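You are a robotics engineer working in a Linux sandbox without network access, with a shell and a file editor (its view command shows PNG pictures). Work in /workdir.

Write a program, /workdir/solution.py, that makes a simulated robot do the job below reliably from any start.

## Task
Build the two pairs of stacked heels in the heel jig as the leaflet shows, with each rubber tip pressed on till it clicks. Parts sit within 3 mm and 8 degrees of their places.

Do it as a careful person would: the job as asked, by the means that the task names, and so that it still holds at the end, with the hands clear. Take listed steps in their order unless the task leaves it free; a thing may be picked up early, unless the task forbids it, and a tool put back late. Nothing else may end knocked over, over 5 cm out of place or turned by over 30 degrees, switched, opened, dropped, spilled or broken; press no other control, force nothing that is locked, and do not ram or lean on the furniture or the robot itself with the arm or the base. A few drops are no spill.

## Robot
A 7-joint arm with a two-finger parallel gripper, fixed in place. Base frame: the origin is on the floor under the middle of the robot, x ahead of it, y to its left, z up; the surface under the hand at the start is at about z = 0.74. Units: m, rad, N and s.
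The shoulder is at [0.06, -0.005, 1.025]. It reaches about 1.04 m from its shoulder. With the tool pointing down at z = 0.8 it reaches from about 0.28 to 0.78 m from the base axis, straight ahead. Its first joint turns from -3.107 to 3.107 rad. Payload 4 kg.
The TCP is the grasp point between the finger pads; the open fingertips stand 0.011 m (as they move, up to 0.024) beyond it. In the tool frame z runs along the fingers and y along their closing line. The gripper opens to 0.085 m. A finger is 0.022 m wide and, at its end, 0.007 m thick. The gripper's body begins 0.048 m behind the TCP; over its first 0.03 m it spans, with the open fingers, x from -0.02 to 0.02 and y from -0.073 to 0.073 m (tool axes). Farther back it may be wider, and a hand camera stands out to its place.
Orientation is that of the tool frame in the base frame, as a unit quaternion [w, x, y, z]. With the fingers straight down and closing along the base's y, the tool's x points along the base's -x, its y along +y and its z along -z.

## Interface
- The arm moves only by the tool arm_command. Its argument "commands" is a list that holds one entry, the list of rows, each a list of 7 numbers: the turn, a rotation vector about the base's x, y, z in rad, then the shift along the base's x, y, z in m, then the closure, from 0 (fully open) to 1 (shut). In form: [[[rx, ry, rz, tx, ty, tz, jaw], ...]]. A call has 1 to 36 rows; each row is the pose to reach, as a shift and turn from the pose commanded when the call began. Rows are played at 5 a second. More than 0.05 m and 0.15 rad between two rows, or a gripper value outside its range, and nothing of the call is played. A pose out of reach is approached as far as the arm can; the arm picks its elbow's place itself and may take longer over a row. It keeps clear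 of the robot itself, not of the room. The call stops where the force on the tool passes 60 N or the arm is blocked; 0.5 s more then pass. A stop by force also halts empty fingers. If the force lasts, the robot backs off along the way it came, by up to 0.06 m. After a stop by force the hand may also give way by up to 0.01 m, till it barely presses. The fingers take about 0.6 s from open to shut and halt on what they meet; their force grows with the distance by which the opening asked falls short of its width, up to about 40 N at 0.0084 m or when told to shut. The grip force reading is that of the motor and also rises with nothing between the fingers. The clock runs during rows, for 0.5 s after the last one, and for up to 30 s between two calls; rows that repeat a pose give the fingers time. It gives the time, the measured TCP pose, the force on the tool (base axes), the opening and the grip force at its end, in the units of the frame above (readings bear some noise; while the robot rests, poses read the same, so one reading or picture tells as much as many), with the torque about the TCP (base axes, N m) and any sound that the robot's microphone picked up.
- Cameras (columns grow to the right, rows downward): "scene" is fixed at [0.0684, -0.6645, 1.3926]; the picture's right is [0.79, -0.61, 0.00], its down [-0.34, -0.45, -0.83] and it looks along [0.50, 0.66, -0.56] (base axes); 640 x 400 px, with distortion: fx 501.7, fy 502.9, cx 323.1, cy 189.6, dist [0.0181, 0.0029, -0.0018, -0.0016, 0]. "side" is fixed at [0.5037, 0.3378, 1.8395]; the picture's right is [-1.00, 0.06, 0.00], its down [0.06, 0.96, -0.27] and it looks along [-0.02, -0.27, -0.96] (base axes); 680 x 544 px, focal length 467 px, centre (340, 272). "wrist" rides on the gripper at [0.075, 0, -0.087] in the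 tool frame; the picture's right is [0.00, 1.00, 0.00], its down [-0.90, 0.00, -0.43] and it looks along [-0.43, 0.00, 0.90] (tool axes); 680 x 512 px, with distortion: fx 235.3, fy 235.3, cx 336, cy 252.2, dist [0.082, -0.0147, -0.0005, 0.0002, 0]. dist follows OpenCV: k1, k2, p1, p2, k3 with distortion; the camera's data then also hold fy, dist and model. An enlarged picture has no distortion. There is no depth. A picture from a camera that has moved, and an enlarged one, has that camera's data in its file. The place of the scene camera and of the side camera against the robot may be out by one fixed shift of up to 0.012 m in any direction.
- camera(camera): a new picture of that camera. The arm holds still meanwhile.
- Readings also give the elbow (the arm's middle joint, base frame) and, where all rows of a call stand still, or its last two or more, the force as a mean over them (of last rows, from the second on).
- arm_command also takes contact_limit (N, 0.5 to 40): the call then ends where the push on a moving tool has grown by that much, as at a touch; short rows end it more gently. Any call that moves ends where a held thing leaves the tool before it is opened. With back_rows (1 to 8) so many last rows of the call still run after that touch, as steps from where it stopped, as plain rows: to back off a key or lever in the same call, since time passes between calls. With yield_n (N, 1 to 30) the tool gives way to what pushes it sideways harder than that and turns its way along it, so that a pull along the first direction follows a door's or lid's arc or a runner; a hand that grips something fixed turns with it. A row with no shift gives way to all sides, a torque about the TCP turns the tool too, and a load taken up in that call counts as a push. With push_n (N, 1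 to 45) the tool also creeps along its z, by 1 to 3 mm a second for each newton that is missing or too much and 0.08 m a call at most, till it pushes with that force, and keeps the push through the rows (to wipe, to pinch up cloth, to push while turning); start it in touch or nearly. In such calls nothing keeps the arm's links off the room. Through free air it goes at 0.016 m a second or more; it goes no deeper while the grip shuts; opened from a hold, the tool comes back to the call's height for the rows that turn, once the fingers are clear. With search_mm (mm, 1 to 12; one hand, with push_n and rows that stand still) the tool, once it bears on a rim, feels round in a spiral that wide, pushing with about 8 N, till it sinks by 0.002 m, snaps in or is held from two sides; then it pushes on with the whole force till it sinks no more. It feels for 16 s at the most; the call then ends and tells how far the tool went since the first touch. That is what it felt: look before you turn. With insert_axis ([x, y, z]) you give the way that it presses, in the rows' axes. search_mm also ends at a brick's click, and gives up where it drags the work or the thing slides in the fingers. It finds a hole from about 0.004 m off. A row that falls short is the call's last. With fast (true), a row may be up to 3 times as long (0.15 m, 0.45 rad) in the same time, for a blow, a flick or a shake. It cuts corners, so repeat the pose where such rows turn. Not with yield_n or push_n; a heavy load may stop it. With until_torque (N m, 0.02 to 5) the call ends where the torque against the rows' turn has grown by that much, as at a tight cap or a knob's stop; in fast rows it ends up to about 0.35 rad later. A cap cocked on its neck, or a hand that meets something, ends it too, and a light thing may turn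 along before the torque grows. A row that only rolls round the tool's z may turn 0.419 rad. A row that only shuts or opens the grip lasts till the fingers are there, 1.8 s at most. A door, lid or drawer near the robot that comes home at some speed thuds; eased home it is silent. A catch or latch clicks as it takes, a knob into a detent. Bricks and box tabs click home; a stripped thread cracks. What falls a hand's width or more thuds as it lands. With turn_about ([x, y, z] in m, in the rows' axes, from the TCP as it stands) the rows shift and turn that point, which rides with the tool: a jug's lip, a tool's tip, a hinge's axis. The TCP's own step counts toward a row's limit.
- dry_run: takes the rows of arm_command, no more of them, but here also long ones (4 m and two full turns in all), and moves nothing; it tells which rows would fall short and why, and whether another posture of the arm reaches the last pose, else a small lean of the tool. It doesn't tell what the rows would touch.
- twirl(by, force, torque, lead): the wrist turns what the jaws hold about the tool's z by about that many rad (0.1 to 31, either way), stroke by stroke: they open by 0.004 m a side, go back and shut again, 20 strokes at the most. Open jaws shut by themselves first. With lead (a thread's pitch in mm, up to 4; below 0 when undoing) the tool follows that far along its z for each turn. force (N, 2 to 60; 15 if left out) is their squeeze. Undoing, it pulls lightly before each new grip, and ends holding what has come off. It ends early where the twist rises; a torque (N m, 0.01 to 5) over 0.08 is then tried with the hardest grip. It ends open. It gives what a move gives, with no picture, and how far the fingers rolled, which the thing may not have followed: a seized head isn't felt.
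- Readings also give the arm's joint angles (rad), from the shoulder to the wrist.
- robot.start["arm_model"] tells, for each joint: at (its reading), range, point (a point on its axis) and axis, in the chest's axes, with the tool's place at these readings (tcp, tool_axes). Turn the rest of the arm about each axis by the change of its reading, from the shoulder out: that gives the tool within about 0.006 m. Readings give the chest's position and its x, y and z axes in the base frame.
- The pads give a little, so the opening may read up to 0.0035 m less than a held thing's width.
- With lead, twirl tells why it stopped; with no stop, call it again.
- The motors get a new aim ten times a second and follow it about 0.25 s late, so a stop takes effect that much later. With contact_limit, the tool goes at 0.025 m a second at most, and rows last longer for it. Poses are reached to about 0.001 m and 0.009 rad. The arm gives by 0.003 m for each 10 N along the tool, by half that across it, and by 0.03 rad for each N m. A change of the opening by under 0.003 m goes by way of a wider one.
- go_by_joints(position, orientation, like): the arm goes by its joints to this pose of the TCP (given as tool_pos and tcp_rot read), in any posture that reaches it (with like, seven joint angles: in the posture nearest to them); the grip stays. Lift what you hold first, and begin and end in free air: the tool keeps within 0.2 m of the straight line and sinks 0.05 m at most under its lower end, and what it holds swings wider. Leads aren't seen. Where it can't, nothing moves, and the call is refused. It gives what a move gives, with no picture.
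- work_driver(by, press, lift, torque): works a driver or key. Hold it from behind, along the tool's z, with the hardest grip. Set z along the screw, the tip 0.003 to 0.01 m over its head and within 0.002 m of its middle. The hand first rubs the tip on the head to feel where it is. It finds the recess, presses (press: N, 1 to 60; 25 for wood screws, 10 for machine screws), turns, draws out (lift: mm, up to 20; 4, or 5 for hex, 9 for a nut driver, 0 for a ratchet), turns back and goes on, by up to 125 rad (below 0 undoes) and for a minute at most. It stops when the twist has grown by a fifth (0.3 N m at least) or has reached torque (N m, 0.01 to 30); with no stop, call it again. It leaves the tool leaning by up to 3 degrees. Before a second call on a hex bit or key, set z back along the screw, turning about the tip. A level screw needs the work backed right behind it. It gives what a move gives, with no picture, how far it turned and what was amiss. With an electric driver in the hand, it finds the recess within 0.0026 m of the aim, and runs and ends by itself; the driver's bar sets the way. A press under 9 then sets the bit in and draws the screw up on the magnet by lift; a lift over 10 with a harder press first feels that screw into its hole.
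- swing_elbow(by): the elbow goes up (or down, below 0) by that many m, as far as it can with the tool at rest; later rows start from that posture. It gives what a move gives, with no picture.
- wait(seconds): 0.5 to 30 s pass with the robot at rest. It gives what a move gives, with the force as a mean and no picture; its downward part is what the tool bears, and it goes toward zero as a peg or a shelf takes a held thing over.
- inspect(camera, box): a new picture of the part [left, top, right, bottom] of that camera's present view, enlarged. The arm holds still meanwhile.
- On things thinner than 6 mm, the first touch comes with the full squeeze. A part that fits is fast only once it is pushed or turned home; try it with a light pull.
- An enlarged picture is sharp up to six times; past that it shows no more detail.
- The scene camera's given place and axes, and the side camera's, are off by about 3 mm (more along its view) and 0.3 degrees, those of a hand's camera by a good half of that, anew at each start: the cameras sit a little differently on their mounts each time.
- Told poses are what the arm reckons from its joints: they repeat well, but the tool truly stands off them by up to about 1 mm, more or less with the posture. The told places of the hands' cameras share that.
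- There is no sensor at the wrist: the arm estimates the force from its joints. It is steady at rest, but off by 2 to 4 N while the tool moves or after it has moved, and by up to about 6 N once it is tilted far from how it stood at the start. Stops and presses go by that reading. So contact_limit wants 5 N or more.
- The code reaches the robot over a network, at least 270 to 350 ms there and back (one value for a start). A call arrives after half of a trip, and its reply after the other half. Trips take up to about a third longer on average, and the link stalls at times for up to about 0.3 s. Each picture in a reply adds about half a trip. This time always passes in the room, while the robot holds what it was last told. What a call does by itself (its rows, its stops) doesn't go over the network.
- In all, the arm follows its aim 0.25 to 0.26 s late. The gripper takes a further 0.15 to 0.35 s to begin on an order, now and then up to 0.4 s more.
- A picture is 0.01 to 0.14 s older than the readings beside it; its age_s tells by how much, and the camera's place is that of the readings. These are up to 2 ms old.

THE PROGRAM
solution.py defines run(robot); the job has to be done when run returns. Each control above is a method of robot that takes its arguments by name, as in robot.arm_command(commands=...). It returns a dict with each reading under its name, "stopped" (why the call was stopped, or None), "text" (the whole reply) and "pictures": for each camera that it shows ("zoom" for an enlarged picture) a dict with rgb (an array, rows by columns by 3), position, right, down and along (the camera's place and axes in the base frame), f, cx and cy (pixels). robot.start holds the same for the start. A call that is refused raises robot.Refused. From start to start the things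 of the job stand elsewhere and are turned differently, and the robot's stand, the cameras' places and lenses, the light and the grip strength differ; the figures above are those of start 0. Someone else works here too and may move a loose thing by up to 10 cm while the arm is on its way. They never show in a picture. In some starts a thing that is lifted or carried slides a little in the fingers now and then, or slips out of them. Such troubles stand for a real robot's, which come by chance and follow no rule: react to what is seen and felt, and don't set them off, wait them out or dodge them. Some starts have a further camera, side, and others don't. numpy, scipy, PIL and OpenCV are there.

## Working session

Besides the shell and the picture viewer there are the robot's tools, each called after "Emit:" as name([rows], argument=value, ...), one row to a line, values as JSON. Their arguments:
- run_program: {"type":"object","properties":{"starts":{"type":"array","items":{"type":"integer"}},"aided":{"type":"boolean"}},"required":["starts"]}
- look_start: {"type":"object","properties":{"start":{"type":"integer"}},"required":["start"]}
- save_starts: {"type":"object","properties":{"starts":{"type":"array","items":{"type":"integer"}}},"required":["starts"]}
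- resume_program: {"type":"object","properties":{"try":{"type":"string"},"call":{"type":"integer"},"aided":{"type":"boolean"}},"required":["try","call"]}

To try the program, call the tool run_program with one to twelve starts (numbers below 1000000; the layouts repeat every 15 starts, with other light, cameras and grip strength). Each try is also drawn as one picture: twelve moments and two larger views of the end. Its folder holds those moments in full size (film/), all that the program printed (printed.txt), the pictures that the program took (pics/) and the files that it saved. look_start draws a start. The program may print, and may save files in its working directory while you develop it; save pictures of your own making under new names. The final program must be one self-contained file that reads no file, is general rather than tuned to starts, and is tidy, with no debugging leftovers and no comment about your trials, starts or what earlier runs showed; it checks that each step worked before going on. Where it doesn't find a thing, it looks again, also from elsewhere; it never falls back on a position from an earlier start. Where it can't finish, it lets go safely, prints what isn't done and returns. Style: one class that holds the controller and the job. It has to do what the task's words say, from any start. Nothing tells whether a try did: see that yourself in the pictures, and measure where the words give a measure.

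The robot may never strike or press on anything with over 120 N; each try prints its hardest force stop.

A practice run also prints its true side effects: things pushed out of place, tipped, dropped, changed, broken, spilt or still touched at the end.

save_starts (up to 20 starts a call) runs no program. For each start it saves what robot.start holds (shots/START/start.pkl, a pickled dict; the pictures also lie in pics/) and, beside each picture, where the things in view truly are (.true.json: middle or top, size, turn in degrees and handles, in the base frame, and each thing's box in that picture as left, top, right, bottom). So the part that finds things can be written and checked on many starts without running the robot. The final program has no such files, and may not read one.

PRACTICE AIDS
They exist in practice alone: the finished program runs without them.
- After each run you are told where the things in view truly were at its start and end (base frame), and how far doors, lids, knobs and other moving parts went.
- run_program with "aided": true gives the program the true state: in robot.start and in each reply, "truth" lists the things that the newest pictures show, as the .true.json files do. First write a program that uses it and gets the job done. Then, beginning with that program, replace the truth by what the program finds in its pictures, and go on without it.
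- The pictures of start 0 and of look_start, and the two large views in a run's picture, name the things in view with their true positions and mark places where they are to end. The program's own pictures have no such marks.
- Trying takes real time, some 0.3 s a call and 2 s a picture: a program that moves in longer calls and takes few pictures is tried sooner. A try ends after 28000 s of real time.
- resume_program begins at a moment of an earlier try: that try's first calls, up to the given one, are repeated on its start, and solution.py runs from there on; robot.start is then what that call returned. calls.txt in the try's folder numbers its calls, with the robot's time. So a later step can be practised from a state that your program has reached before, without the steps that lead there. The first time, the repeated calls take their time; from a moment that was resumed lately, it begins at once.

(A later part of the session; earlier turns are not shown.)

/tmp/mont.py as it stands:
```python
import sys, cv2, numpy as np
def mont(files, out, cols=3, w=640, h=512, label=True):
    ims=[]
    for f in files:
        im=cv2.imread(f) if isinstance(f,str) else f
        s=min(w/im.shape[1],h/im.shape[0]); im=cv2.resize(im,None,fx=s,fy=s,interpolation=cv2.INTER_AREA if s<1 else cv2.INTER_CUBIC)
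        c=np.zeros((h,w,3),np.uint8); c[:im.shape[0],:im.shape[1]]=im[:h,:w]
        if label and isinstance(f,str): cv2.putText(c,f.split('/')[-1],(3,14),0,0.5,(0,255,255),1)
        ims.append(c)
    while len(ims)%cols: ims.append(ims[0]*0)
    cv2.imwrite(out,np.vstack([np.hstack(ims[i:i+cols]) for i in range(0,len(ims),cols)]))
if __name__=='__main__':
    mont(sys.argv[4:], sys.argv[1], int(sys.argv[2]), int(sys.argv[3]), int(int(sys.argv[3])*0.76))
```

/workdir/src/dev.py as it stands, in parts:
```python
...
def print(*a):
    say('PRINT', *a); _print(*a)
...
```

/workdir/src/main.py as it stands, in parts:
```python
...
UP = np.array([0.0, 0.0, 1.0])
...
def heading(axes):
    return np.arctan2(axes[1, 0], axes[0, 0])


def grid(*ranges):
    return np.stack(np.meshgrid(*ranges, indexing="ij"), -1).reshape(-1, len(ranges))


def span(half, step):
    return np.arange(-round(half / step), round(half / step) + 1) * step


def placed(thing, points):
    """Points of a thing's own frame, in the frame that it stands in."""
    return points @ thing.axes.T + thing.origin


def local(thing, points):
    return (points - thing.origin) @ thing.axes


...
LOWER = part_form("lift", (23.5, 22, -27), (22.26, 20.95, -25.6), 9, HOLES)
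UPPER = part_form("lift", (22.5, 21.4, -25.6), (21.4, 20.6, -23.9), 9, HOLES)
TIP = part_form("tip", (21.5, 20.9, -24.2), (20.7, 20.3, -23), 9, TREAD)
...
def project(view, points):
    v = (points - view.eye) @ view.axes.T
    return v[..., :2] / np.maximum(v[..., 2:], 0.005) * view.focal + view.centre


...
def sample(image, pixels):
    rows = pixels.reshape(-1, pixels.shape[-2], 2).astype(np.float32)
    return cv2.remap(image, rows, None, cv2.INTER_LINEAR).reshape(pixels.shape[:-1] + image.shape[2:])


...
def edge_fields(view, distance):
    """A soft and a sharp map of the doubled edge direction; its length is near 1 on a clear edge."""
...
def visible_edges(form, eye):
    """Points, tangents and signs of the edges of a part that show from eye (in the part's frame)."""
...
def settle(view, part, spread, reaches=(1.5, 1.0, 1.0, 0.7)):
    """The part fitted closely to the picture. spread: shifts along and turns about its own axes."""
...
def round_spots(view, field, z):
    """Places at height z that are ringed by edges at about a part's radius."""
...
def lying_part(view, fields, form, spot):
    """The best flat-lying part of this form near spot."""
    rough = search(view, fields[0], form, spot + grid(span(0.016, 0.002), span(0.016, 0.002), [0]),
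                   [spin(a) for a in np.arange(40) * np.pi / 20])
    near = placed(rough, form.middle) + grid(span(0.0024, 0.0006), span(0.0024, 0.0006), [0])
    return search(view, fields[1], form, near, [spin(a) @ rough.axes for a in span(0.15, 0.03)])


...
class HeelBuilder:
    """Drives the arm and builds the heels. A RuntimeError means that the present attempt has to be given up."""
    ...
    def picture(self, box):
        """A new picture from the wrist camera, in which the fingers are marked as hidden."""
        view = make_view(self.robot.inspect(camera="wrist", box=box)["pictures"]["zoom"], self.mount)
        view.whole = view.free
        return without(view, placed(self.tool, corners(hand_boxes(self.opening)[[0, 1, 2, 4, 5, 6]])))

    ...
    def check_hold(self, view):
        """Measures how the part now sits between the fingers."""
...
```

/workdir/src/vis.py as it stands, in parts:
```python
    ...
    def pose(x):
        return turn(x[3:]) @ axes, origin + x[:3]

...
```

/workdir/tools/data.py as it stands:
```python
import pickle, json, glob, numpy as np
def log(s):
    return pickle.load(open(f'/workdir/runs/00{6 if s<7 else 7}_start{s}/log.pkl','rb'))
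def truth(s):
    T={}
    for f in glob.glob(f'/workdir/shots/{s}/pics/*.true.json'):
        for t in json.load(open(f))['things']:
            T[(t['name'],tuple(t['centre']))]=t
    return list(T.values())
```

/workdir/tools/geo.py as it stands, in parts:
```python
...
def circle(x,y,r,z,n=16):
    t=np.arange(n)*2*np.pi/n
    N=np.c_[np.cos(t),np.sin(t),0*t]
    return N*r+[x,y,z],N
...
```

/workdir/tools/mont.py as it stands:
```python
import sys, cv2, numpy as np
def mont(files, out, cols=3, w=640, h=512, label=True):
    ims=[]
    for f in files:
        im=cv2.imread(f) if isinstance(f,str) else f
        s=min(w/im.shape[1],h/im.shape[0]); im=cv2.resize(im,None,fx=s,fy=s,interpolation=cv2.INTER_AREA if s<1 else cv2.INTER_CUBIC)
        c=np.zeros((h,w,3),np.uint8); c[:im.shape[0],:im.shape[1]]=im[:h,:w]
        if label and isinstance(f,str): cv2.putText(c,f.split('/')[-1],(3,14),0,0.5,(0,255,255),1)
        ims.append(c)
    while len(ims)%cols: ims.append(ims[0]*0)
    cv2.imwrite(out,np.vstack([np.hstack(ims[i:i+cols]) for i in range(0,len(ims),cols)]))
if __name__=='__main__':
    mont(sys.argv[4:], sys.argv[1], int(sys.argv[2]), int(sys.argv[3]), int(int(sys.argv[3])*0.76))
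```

```bash
cd /workdir; grep -h "^#" runs/008_start0/log.txt | tail -14 | cut -c1-240; grep -n -B6 -A12 -m1 'PRINT' runs/008_start2/log.txt | cut -c1-220;  grep 'pick grasp' runs/008_start2/log.txt | tail -9 | cut -c1-200
```

```text
#92 t=200.9 arm_command (3, [0.0, -0.0, -0.0, 0.0, 0.0, 0.0, 0.0]) {} p [0.5015, -0.0896, 0.9859] F [1.1, 0.9, 1.2] w 0.0852 0.0 q [-0.64, 0.39, -0.61, 1.66, 0.26, 1.07, -0.23]  
#93 t=202.8 arm_command (5, [0.0004, 0.0005, 0.0036, -0.0651, 0.0124, 0.0001, 0.0]) {} p [0.4362, -0.0777, 0.9863] F [1.2, -1.2, 1.4] w 0.0852 0.0 q [-0.73, 0.23, -0.63, 1.86, 0.17, 1.0, -0.16]  
#94 t=202.8 picture 21
#95 t=206.5 arm_command (2, [0.0, -0.0, -0.0, 0.0, 0.0, 0.0, 0.0]) {} p [0.4365, -0.0776, 0.9862] F [0.8, -0.9, 1.5] w 0.0852 0.1 q [-0.73, 0.23, -0.63, 1.85, 0.17, 1.0, -0.16]  
#96 t=208.0 arm_command (3, [0.0, -0.0, -0.0, 0.0, 0.0, 0.0, 0.0]) {} p [0.4365, -0.0776, 0.9862] F [1.2, -0.7, 1.8] w 0.0852 0.1 q [-0.73, 0.23, -0.63, 1.85, 0.17, 1.0, -0.16]  
#97 t=209.9 arm_command (5, [0.0004, 0.0005, 0.0022, -0.065, 0.0124, -0.0002, 0.0]) {} p [0.3714, -0.0645, 0.9858] F [2.5, -2.6, 0.7] w 0.0852 0.0 q [-0.82, 0.05, -0.63, 2.03, 0.04, 0.97, -0.01]  
#98 t=209.9 picture 22
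#99 t=214.0 arm_command (2, [0.0, 0.0, 0.0, 0.0, 0.0, 0.0, 0.0]) {} p [0.3717, -0.0644, 0.9859] F [1.5, -1.2, 0.5] w 0.0852 0.1 q [-0.82, 0.06, -0.63, 2.03, 0.04, 0.97, -0.02]  
#100 t=215.4 arm_command (3, [0.0, 0.0, -0.0, 0.0, 0.0, 0.0, 0.0]) {} p [0.3717, -0.0644, 0.9859] F [1.4, -1.2, 0.6] w 0.0852 0.1 q [-0.82, 0.06, -0.63, 2.03, 0.04, 0.97, -0.02]  
#101 t=217.3 arm_command (5, [0.0009, 0.0003, -0.0057, -0.0651, 0.0122, 0.0001, 0.0]) {} p [0.3068, -0.0524, 0.986] F [0.8, 0.9, -0.2] w 0.0852 0.1 q [-0.96, -0.15, -0.63, 2.18, -0.12, 0.99, 0.2]  
#102 t=217.3 picture 23
#103 t=220.8 arm_command (2, [0.0, -0.0, -0.0, 0.0, 0.0, 0.0, 0.0]) {} p [0.307, -0.0524, 0.986] F [0.4, 0.9, 0.1] w 0.0852 0.0 q [-0.96, -0.15, -0.63, 2.18, -0.12, 0.99, 0.2]  
#104 t=222.3 arm_command (3, [0.0, 0.0, -0.0, 0.0, 0.0, 0.0, 0.0]) {} p [0.307, -0.0524, 0.986] F [0.6, 1.4, -0.1] w 0.0852 0.1 q [-0.96, -0.15, -0.63, 2.18, -0.12, 0.99, 0.2]  
#105 t=223.8 arm_command (5, [0.0003, -0.0015, 0.0017, -0.065, 0.0124, -0.0, 0.0]) {} p [0.3031, -0.0523, 0.9858] F [0.0, 0.5, 0.0] w 0.0852 0.1 q [-0.96, -0.16, -0.62, 2.18, -0.13, 1.0, 0.22]  
282->> pick grasp[[cream [ 0.6214 -0.4675  0.7389] yaw 144.3 z [-0. -0.] sc 0.67 sh 0.60] ang 180 tilt 10 m 0.008 w 0.0485 pose [ 0.6228 -0.4655  0.7634 -0.6228  0.      0.1745]]
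283-#151 t=329.3 arm_command (2, [-0.0, -0.0, -0.0, 0.0, 0.0, 0.0, 0.2488]) {} p [0.6819, -0.1648, 0.8622] F [-1.6, 1.4, 1.1] w 0.0639 0.1 q [-0.16, 0.96, 0.24, 0.93, -0.2, 1.27, -1.21]  
284-#152 t=333.0 arm_command (14, [-0.1511, -0.0769, 0.9515, -0.0591, -0.3007, -0.0588, 0.2425]) {} p [0.6229, -0.4649, 0.8036] F [-0.7, 0.6, 1.7] w 0.0639 0.0 q [-0.69, 1.12, 0.03, 0.78, -0.04, 1.07, 0.09]  
285-#153 t=333.0 picture 28
286->> scan rec
287-<< scan cpu 0.3 8
288:PRINT Setback: the part is not where it was
289->> recover
290-#154 t=335.5 arm_command (3, [-0.0, -0.0, 0.0, 0.0, 0.0, 0.0503, 0.2425]) {} p [0.6229, -0.4651, 0.8534] F [-0.2, -0.7, -0.4] w 0.0639 0.1 q [-0.69, 1.07, 0.04, 0.72, -0.04, 1.18, 0.09]  
291-#155 t=337.5 arm_command (3, [-0.0, -0.0, -0.0, 0.0, 0.0, 0.0, 0.0]) {} p [0.6229, -0.4652, 0.8537] F [-0.3, -0.7, -0.1] w 0.0849 0.0 q [-0.69, 1.07, 0.04, 0.72, -0.04, 1.18, 0.09]  
292-#156 t=340.1 arm_command (7, [0.0478, 0.0584, -0.0613, -0.0511, 0.042, 0.1312, 0.0]) {} p [0.5719, -0.423, 0.985] F [-0.3, 0.9, -0.7] w 0.0849 0.1 q [-0.68, 0.86, 0.05, 0.74, -0.04, 1.45, 0.03]  
293-#157 t=340.1 picture 29
294->> scan rec
295-<< scan cpu 1.3 9
296-<< recover cpu 1.4 None
297->> pick grasp[[cream [ 0.6206 -0.4676  0.7389] yaw 144.5 z [0. 0.] sc 0.79 sh 0.67] ang 180 tilt 10 m 0.008 w 0.0485 pose [ 0.6221 -0.4656  0.7634 -0.6194  0.      0.1745]]
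298-#158 t=343.6 arm_command (2, [-0.0, 0.0, 0.0, 0.0, 0.0, 0.0, 0.0]) {} p [0.572, -0.4231, 0.9847] F [-0.5, 1.0, -0.4] w 0.0849 0.1 q [-0.68, 0.86, 0.05, 0.74, -0.04, 1.45, 0.03]  
299-#159 t=346.8 arm_command (10, [-0.0444, -0.0576, 0.0664, 0.0501, -0.0425, -0.1813, 0.2425]) {} p [0.6218, -0.4658, 0.8038] F [-0.8, -0.4, 0.5] w 0.0648 0.1 q [-0.68, 1.12, 0.04, 0.77, -0.05, 1.08, 0.1]  
300-#160 t=346.8 picture 30
>> pick grasp[[cream [ 0.6214 -0.4675  0.7389] yaw 144.3 z [-0. -0.] sc 0.67 sh 0.60] ang 180 tilt 10 m 0.008 w 0.0485 pose [ 0.6228 -0.4655  0.7634 -0.6228  0.      0.1745]]
>> pick grasp[[cream [ 0.6206 -0.4676  0.7389] yaw 144.5 z [0. 0.] sc 0.79 sh 0.67] ang 180 tilt 10 m 0.008 w 0.0485 pose [ 0.6221 -0.4656  0.7634 -0.6194  0.      0.1745]]
>> pick grasp[[cream [ 0.6206 -0.468   0.7389] yaw 144.3 z [0. 0.] sc 0.79 sh 0.62] ang 180 tilt 10 m 0.008 w 0.0485 pose [ 0.6221 -0.466   0.7634 -0.6223  0.      0.1745]]
>> pick grasp[[cream [ 0.6205 -0.4679  0.7389] yaw 144.5 z [0. 0.] sc 0.78 sh 0.67] ang 180 tilt 10 m 0.008 w 0.0485 pose [ 0.6219 -0.4659  0.7634 -0.6198  0.      0.1745]]
>> pick grasp[[cream [ 0.6206 -0.4679  0.7389] yaw 144.3 z [0. 0.] sc 0.77 sh 0.69] ang 180 tilt 10 m 0.008 w 0.0485 pose [ 0.622  -0.466   0.7634 -0.6238  0.      0.1745]]
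>> pick grasp[[cream [ 0.6204 -0.4671  0.7389] yaw 144.6 z [-0. -0.] sc 0.79 sh 0.65] ang 180 tilt 10 m 0.008 w 0.0485 pose [ 0.6219 -0.4651  0.7634 -0.6177  0.      0.1745]]
>> pick grasp[[cream [ 0.6208 -0.4669  0.7389] yaw 144.5 z [-0.  0.] sc 0.78 sh 0.54] ang 180 tilt 10 m 0.008 w 0.0485 pose [ 0.6222 -0.4649  0.7634 -0.62    0.      0.1745]]
>> pick grasp[[cream [ 0.6203 -0.4678  0.7389] yaw 143.6 z [0. 0.] sc 0.78 sh 0.59] ang 180 tilt 10 m 0.008 w 0.0485 pose [ 0.6218 -0.4658  0.7634 -0.6349  0.      0.1745]]
>> pick grasp[[cream [ 0.6206 -0.4674  0.7389] yaw 145.2 z [-0.  0.] sc 0.80 sh 0.62] ang 180 tilt 10 m 0.008 w 0.0485 pose [ 0.622  -0.4654  0.7634 -0.608   0.      0.1745]]
```

```bash
cd /workdir; cat > tools/replay.py <<'E'
import sys, pickle, cv2, numpy as np
sys.path[:0]=['/workdir/src','/workdir/tools']
import main
from main import *
from mont import mont
np.set_printoptions(precision=4,suppress=True,linewidth=200)
def _back(v):
    if isinstance(v,str) and v.startswith('FORM:'): return getattr(main,v[5:])
    if isinstance(v,Record): return Record(**{k:_back(x) for k,x in vars(v).items()})
    if isinstance(v,list): return [_back(x) for x in v]
    return v
_cache={}
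def pics(run):
    if run not in _cache:
        _cache.clear(); _cache[run]=pickle.load(open(f'/workdir/runs/{run}/pics.pkl','rb'))
    return _cache[run]
def load(run,i):
    e=pics(run)[i]
    b=HeelBuilder.__new__(HeelBuilder)
    vars(b).update({k:_back(v) for k,v in pickle.loads(e['state']).items()})
    pic=dict(e['pic']); pic['rgb']=cv2.imdecode(pic['rgb'],1)
    b.robot=Record(inspect=lambda **k:dict(pictures=dict(zoom=pic)))
    return b,b.picture(None),pic['rgb'][...,::-1].copy(),e
def draw(im,view,part,col=(0,255,0)):
    P,_,_=visible_edges(part.form,local(part,view.eye))
    for u in project(view,placed(part,P)): cv2.circle(im,tuple((u*16).round().astype(int)),20,col,-1,cv2.LINE_AA,4)
def short(v):
    return f"[{getattr(v, 'colour', v.form.name)} {v.origin} yaw {np.degrees(heading(v.axes)):.1f} z {v.axes[:2, 2]} sc {getattr(v, 'score', 0):.2f} sh {getattr(v, 'share', 0):.2f}]"
E
python3 - <<'E'
import sys; sys.path.insert(0,'/workdir/tools')
from replay import *
ims=[]
for run,i in (('008_start2',28),('008_start2',0),('008_start1',None),('008_start3',None)):
    if i is None:
        i=[k for k,e in enumerate(pics(run)) if 'fit' in e['where']][-1 if run[-1]=='1' else 9]
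    b,v,im,e=load(run,i)
    if i==28:
        z=b.jig.origin[2]; F=edge_fields(v,1.15*(v.eye[2]-z))
        for sp in round_spots(v,F[1],z+0.01):
            print(sp,[short(lying_part(v,F,f,sp-0.01*UP)) for f in (UPPER,LOWER)])
    if b.held: draw(im,v,b.check_hold(v))
    im[...,0]=np.where(v.free>0,im[...,0],im[...,0]//2+60)
    ims.append(im)
mont(ims,'/tmp/a.png',2,680,513)
E
```

```text
[ 0.622  -0.468   0.7489] ['[lift [ 0.6202 -0.4677  0.7389] yaw 144.0 z [0. 0.] sc 0.47 sh 0.00]', '[lift [ 0.6194 -0.4675  0.7389] yaw 145.7 z [0. 0.] sc 0.55 sh 0.00]']
```

View /tmp/a.png

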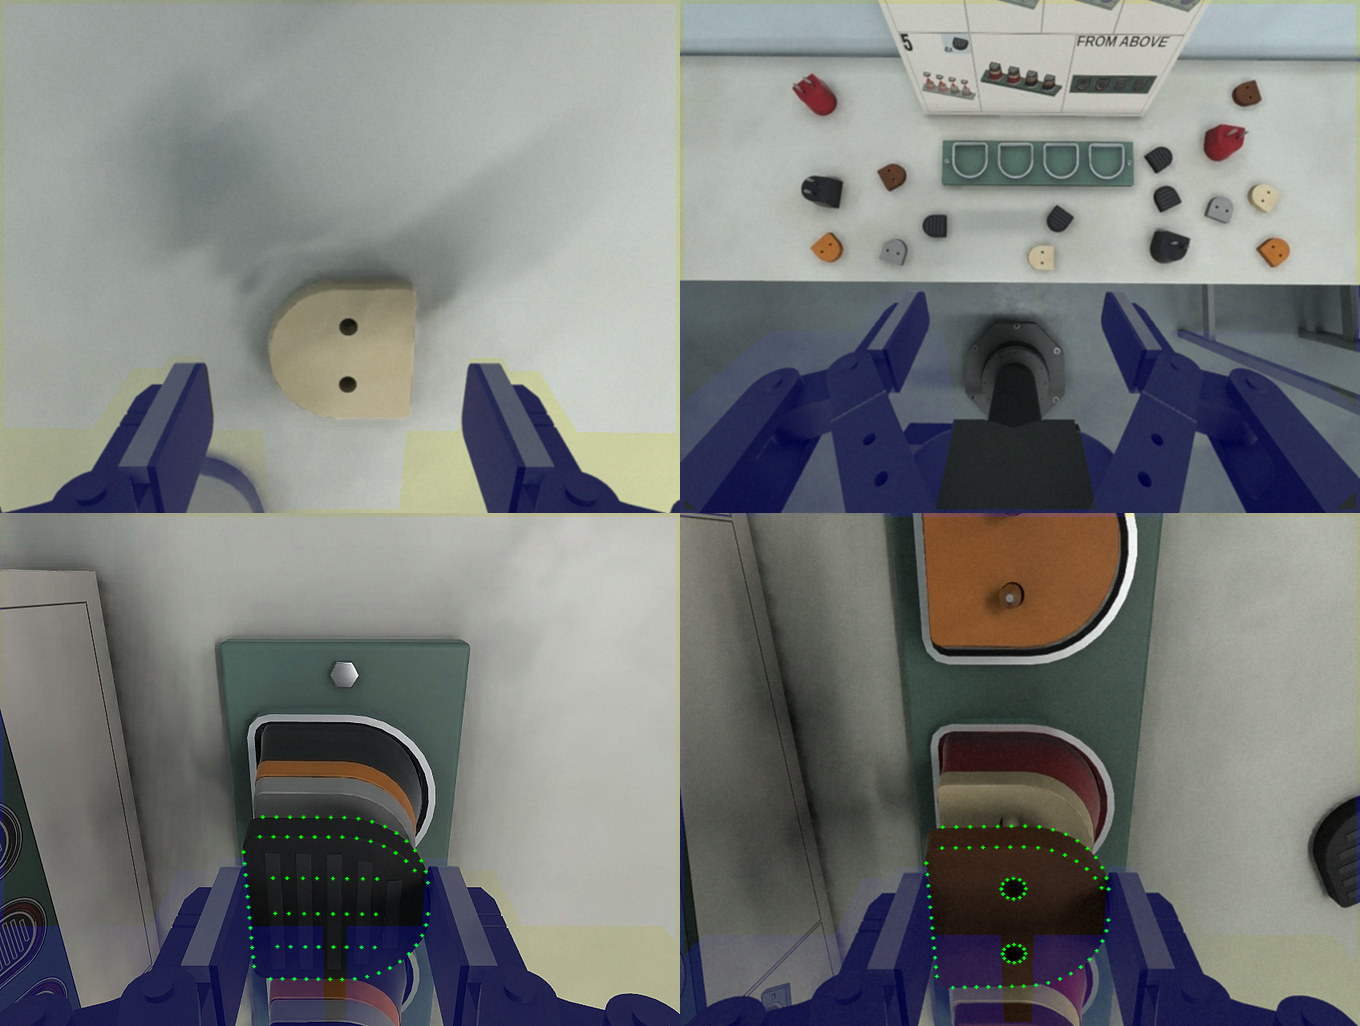

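```bash
cd /workdir; cat > tools/moves.py <<'E'
import sys; sys.path.insert(0,'/workdir/tools')
from replay import *
from data import truth
import re
def moves(run):
    s=int(run.split('start')[1]); known=[(t['name'],np.array(t['centre'])) for t in truth(s%15)]
    last={}
    for i,e in enumerate(pics(run)):
        st=pickle.loads(e['state'])
        for t in e['truth'] or []:
            c=np.array(t['centre'])
            k=[j for j,(n,p) in enumerate(known) if n==t['name'] and np.linalg.norm(p-c)<0.004]
            if k: last[k[0]]=i; continue
            if st['jig'] is not None and abs(local(st['jig'],c)[1])<0.01 and abs(local(st['jig'],c)[0])<0.135: continue
            j=min([j for j,(n,p) in enumerate(known) if n==t['name']],key=lambda j:np.linalg.norm(known[j][1]-c))
            print(run,'pic',i,'call',e['n'],e['where'][-2],t['name'],known[j][1],'(last seen pic',last.get(j),') ->',c,t['yaw'],t['tilt'])
            known.append((t['name'],c))
if __name__=='__main__':
    for r in sys.argv[1:]: moves(r)
E
python3 tools/moves.py 008_start0 008_start1 008_start2 008_start3
python3 - <<'E'
import sys; sys.path.insert(0,'/workdir/tools')
from replay import *
ims=[];prof=[]
for run in ('008_start1','008_start3'):
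  for i,e in enumerate(pics(run)):
    if 'pick' not in e['where']: continue
    b,v,im,e=load(run,i)
    if len(b.stacks[0])<3 or min(map(len,b.stacks))<3: continue
    p=min(b.loose,key=lambda p:np.linalg.norm(p.origin-b.pose[:3]))
    TIP.marks=TIP.marks[:0]
    p=settle(v,p,[.003,.003,1e-5,1e-5,1e-5,.1],(3,2,1,1,.7))
    G=grid(span(0.028,0.0002)[::-1],span(0.028,0.0002),[0.009])[:,[1,0,2]].reshape(281,281,3)
    r=sample(im,project(v,placed(p,G))); ims.append(np.clip(r*3.0,0,255).astype(np.uint8)); prof.append(r[:,110:170].mean((1,2)))
mont(ims,'/tmp/a.png',8,240,240)
y=span(0.028,0.0002)[::-1]*1000
for q in prof:
    g=np.gradient(cv2.GaussianBlur(q[None],(0,0),1.2)[0])
    print([round(float(y[i]*1),1) for i in range(50,240) if abs(g[i])==abs(g[i-6:i+7]).max()])
E
```

```text
008_start0 pic 7 call 23 look_at rubber heel tip [0.563 0.002 0.744] (last seen pic 6 ) -> [ 0.547 -0.054  0.744] 40.0 0
008_start0 pic 17 call 71 pick black heel core [0.583 0.468 0.767] (last seen pic 16 ) -> [0.544 0.368 0.767] -52.0 0
008_start1 pic 19 call 88 pick black heel core [0.718 0.403 0.767] (last seen pic 18 ) -> [0.619 0.318 0.767] 120.0 0
008_start2 pic 17 call 71 pick red heel core [ 0.717 -0.386  0.767] (last seen pic 16 ) -> [ 0.534 -0.306  0.767] -122.0 0
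008_start2 pic 20 call 95 pick red heel core [0.8   0.377 0.767] (last seen pic 19 ) -> [0.623 0.334 0.767] -59.0 0
008_start3 pic 16 call 62 pick black heel core [ 0.664 -0.179  0.767] (last seen pic 15 ) -> [ 0.625 -0.238  0.767] 154.0 0
008_start3 pic 21 call 94 pick red heel core [0.641 0.392 0.767] (last seen pic 20 ) -> [0.555 0.44  0.767] 72.0 0
008_start3 pic 26 call 131 look_at orange heel lift [0.454 0.361 0.744] (last seen pic 25 ) -> [0.432 0.347 0.744] 2.0 0
008_start3 pic 40 call 228 pick grey heel lift [0.483 0.563 0.744] (last seen pic 39 ) -> [0.432 0.547 0.744] 146.0 0
008_start3 pic 41 call 236 look_at grey heel lift [ 0.378 -0.288  0.744] (last seen pic 37 ) -> [0.435 0.084 0.744] -118.0 0
[15.4, 12.2, 8.4, 5.0, 1.2, -2.0, -5.8, -9.0, -12.8, -16.0, -18.8]
[17.8, 15.4, 12.0, 8.4, 5.0, 3.2, 1.4, -2.0, -5.8, -9.0, -12.8, -16.0]
[15.6, 12.0, 8.4, 5.0, 1.4, -2.0, -5.8, -9.0, -12.8, -16.0, -18.6]
[15.4, 12.0, 8.2, 5.0, 1.2, -2.0, -5.8, -9.0, -12.8, -16.0]
[15.4, 12.0, 8.2, 5.0, 1.2, -2.0, -5.8, -9.0, -12.8, -16.0]
[17.6, 15.4, 12.4, 8.4, 5.2, 1.2, -1.8, -5.6, -8.8, -10.6, -12.6, -15.8, -18.6]
[17.2, 15.4, 12.4, 8.4, 5.4, 1.2, -1.6, -5.6, -8.8, -12.6, -15.8, -19.6]
[15.2, 12.2, 8.2, 5.2, 1.2, -1.8, -5.8, -8.8, -12.8, -15.8, -19.0]
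```

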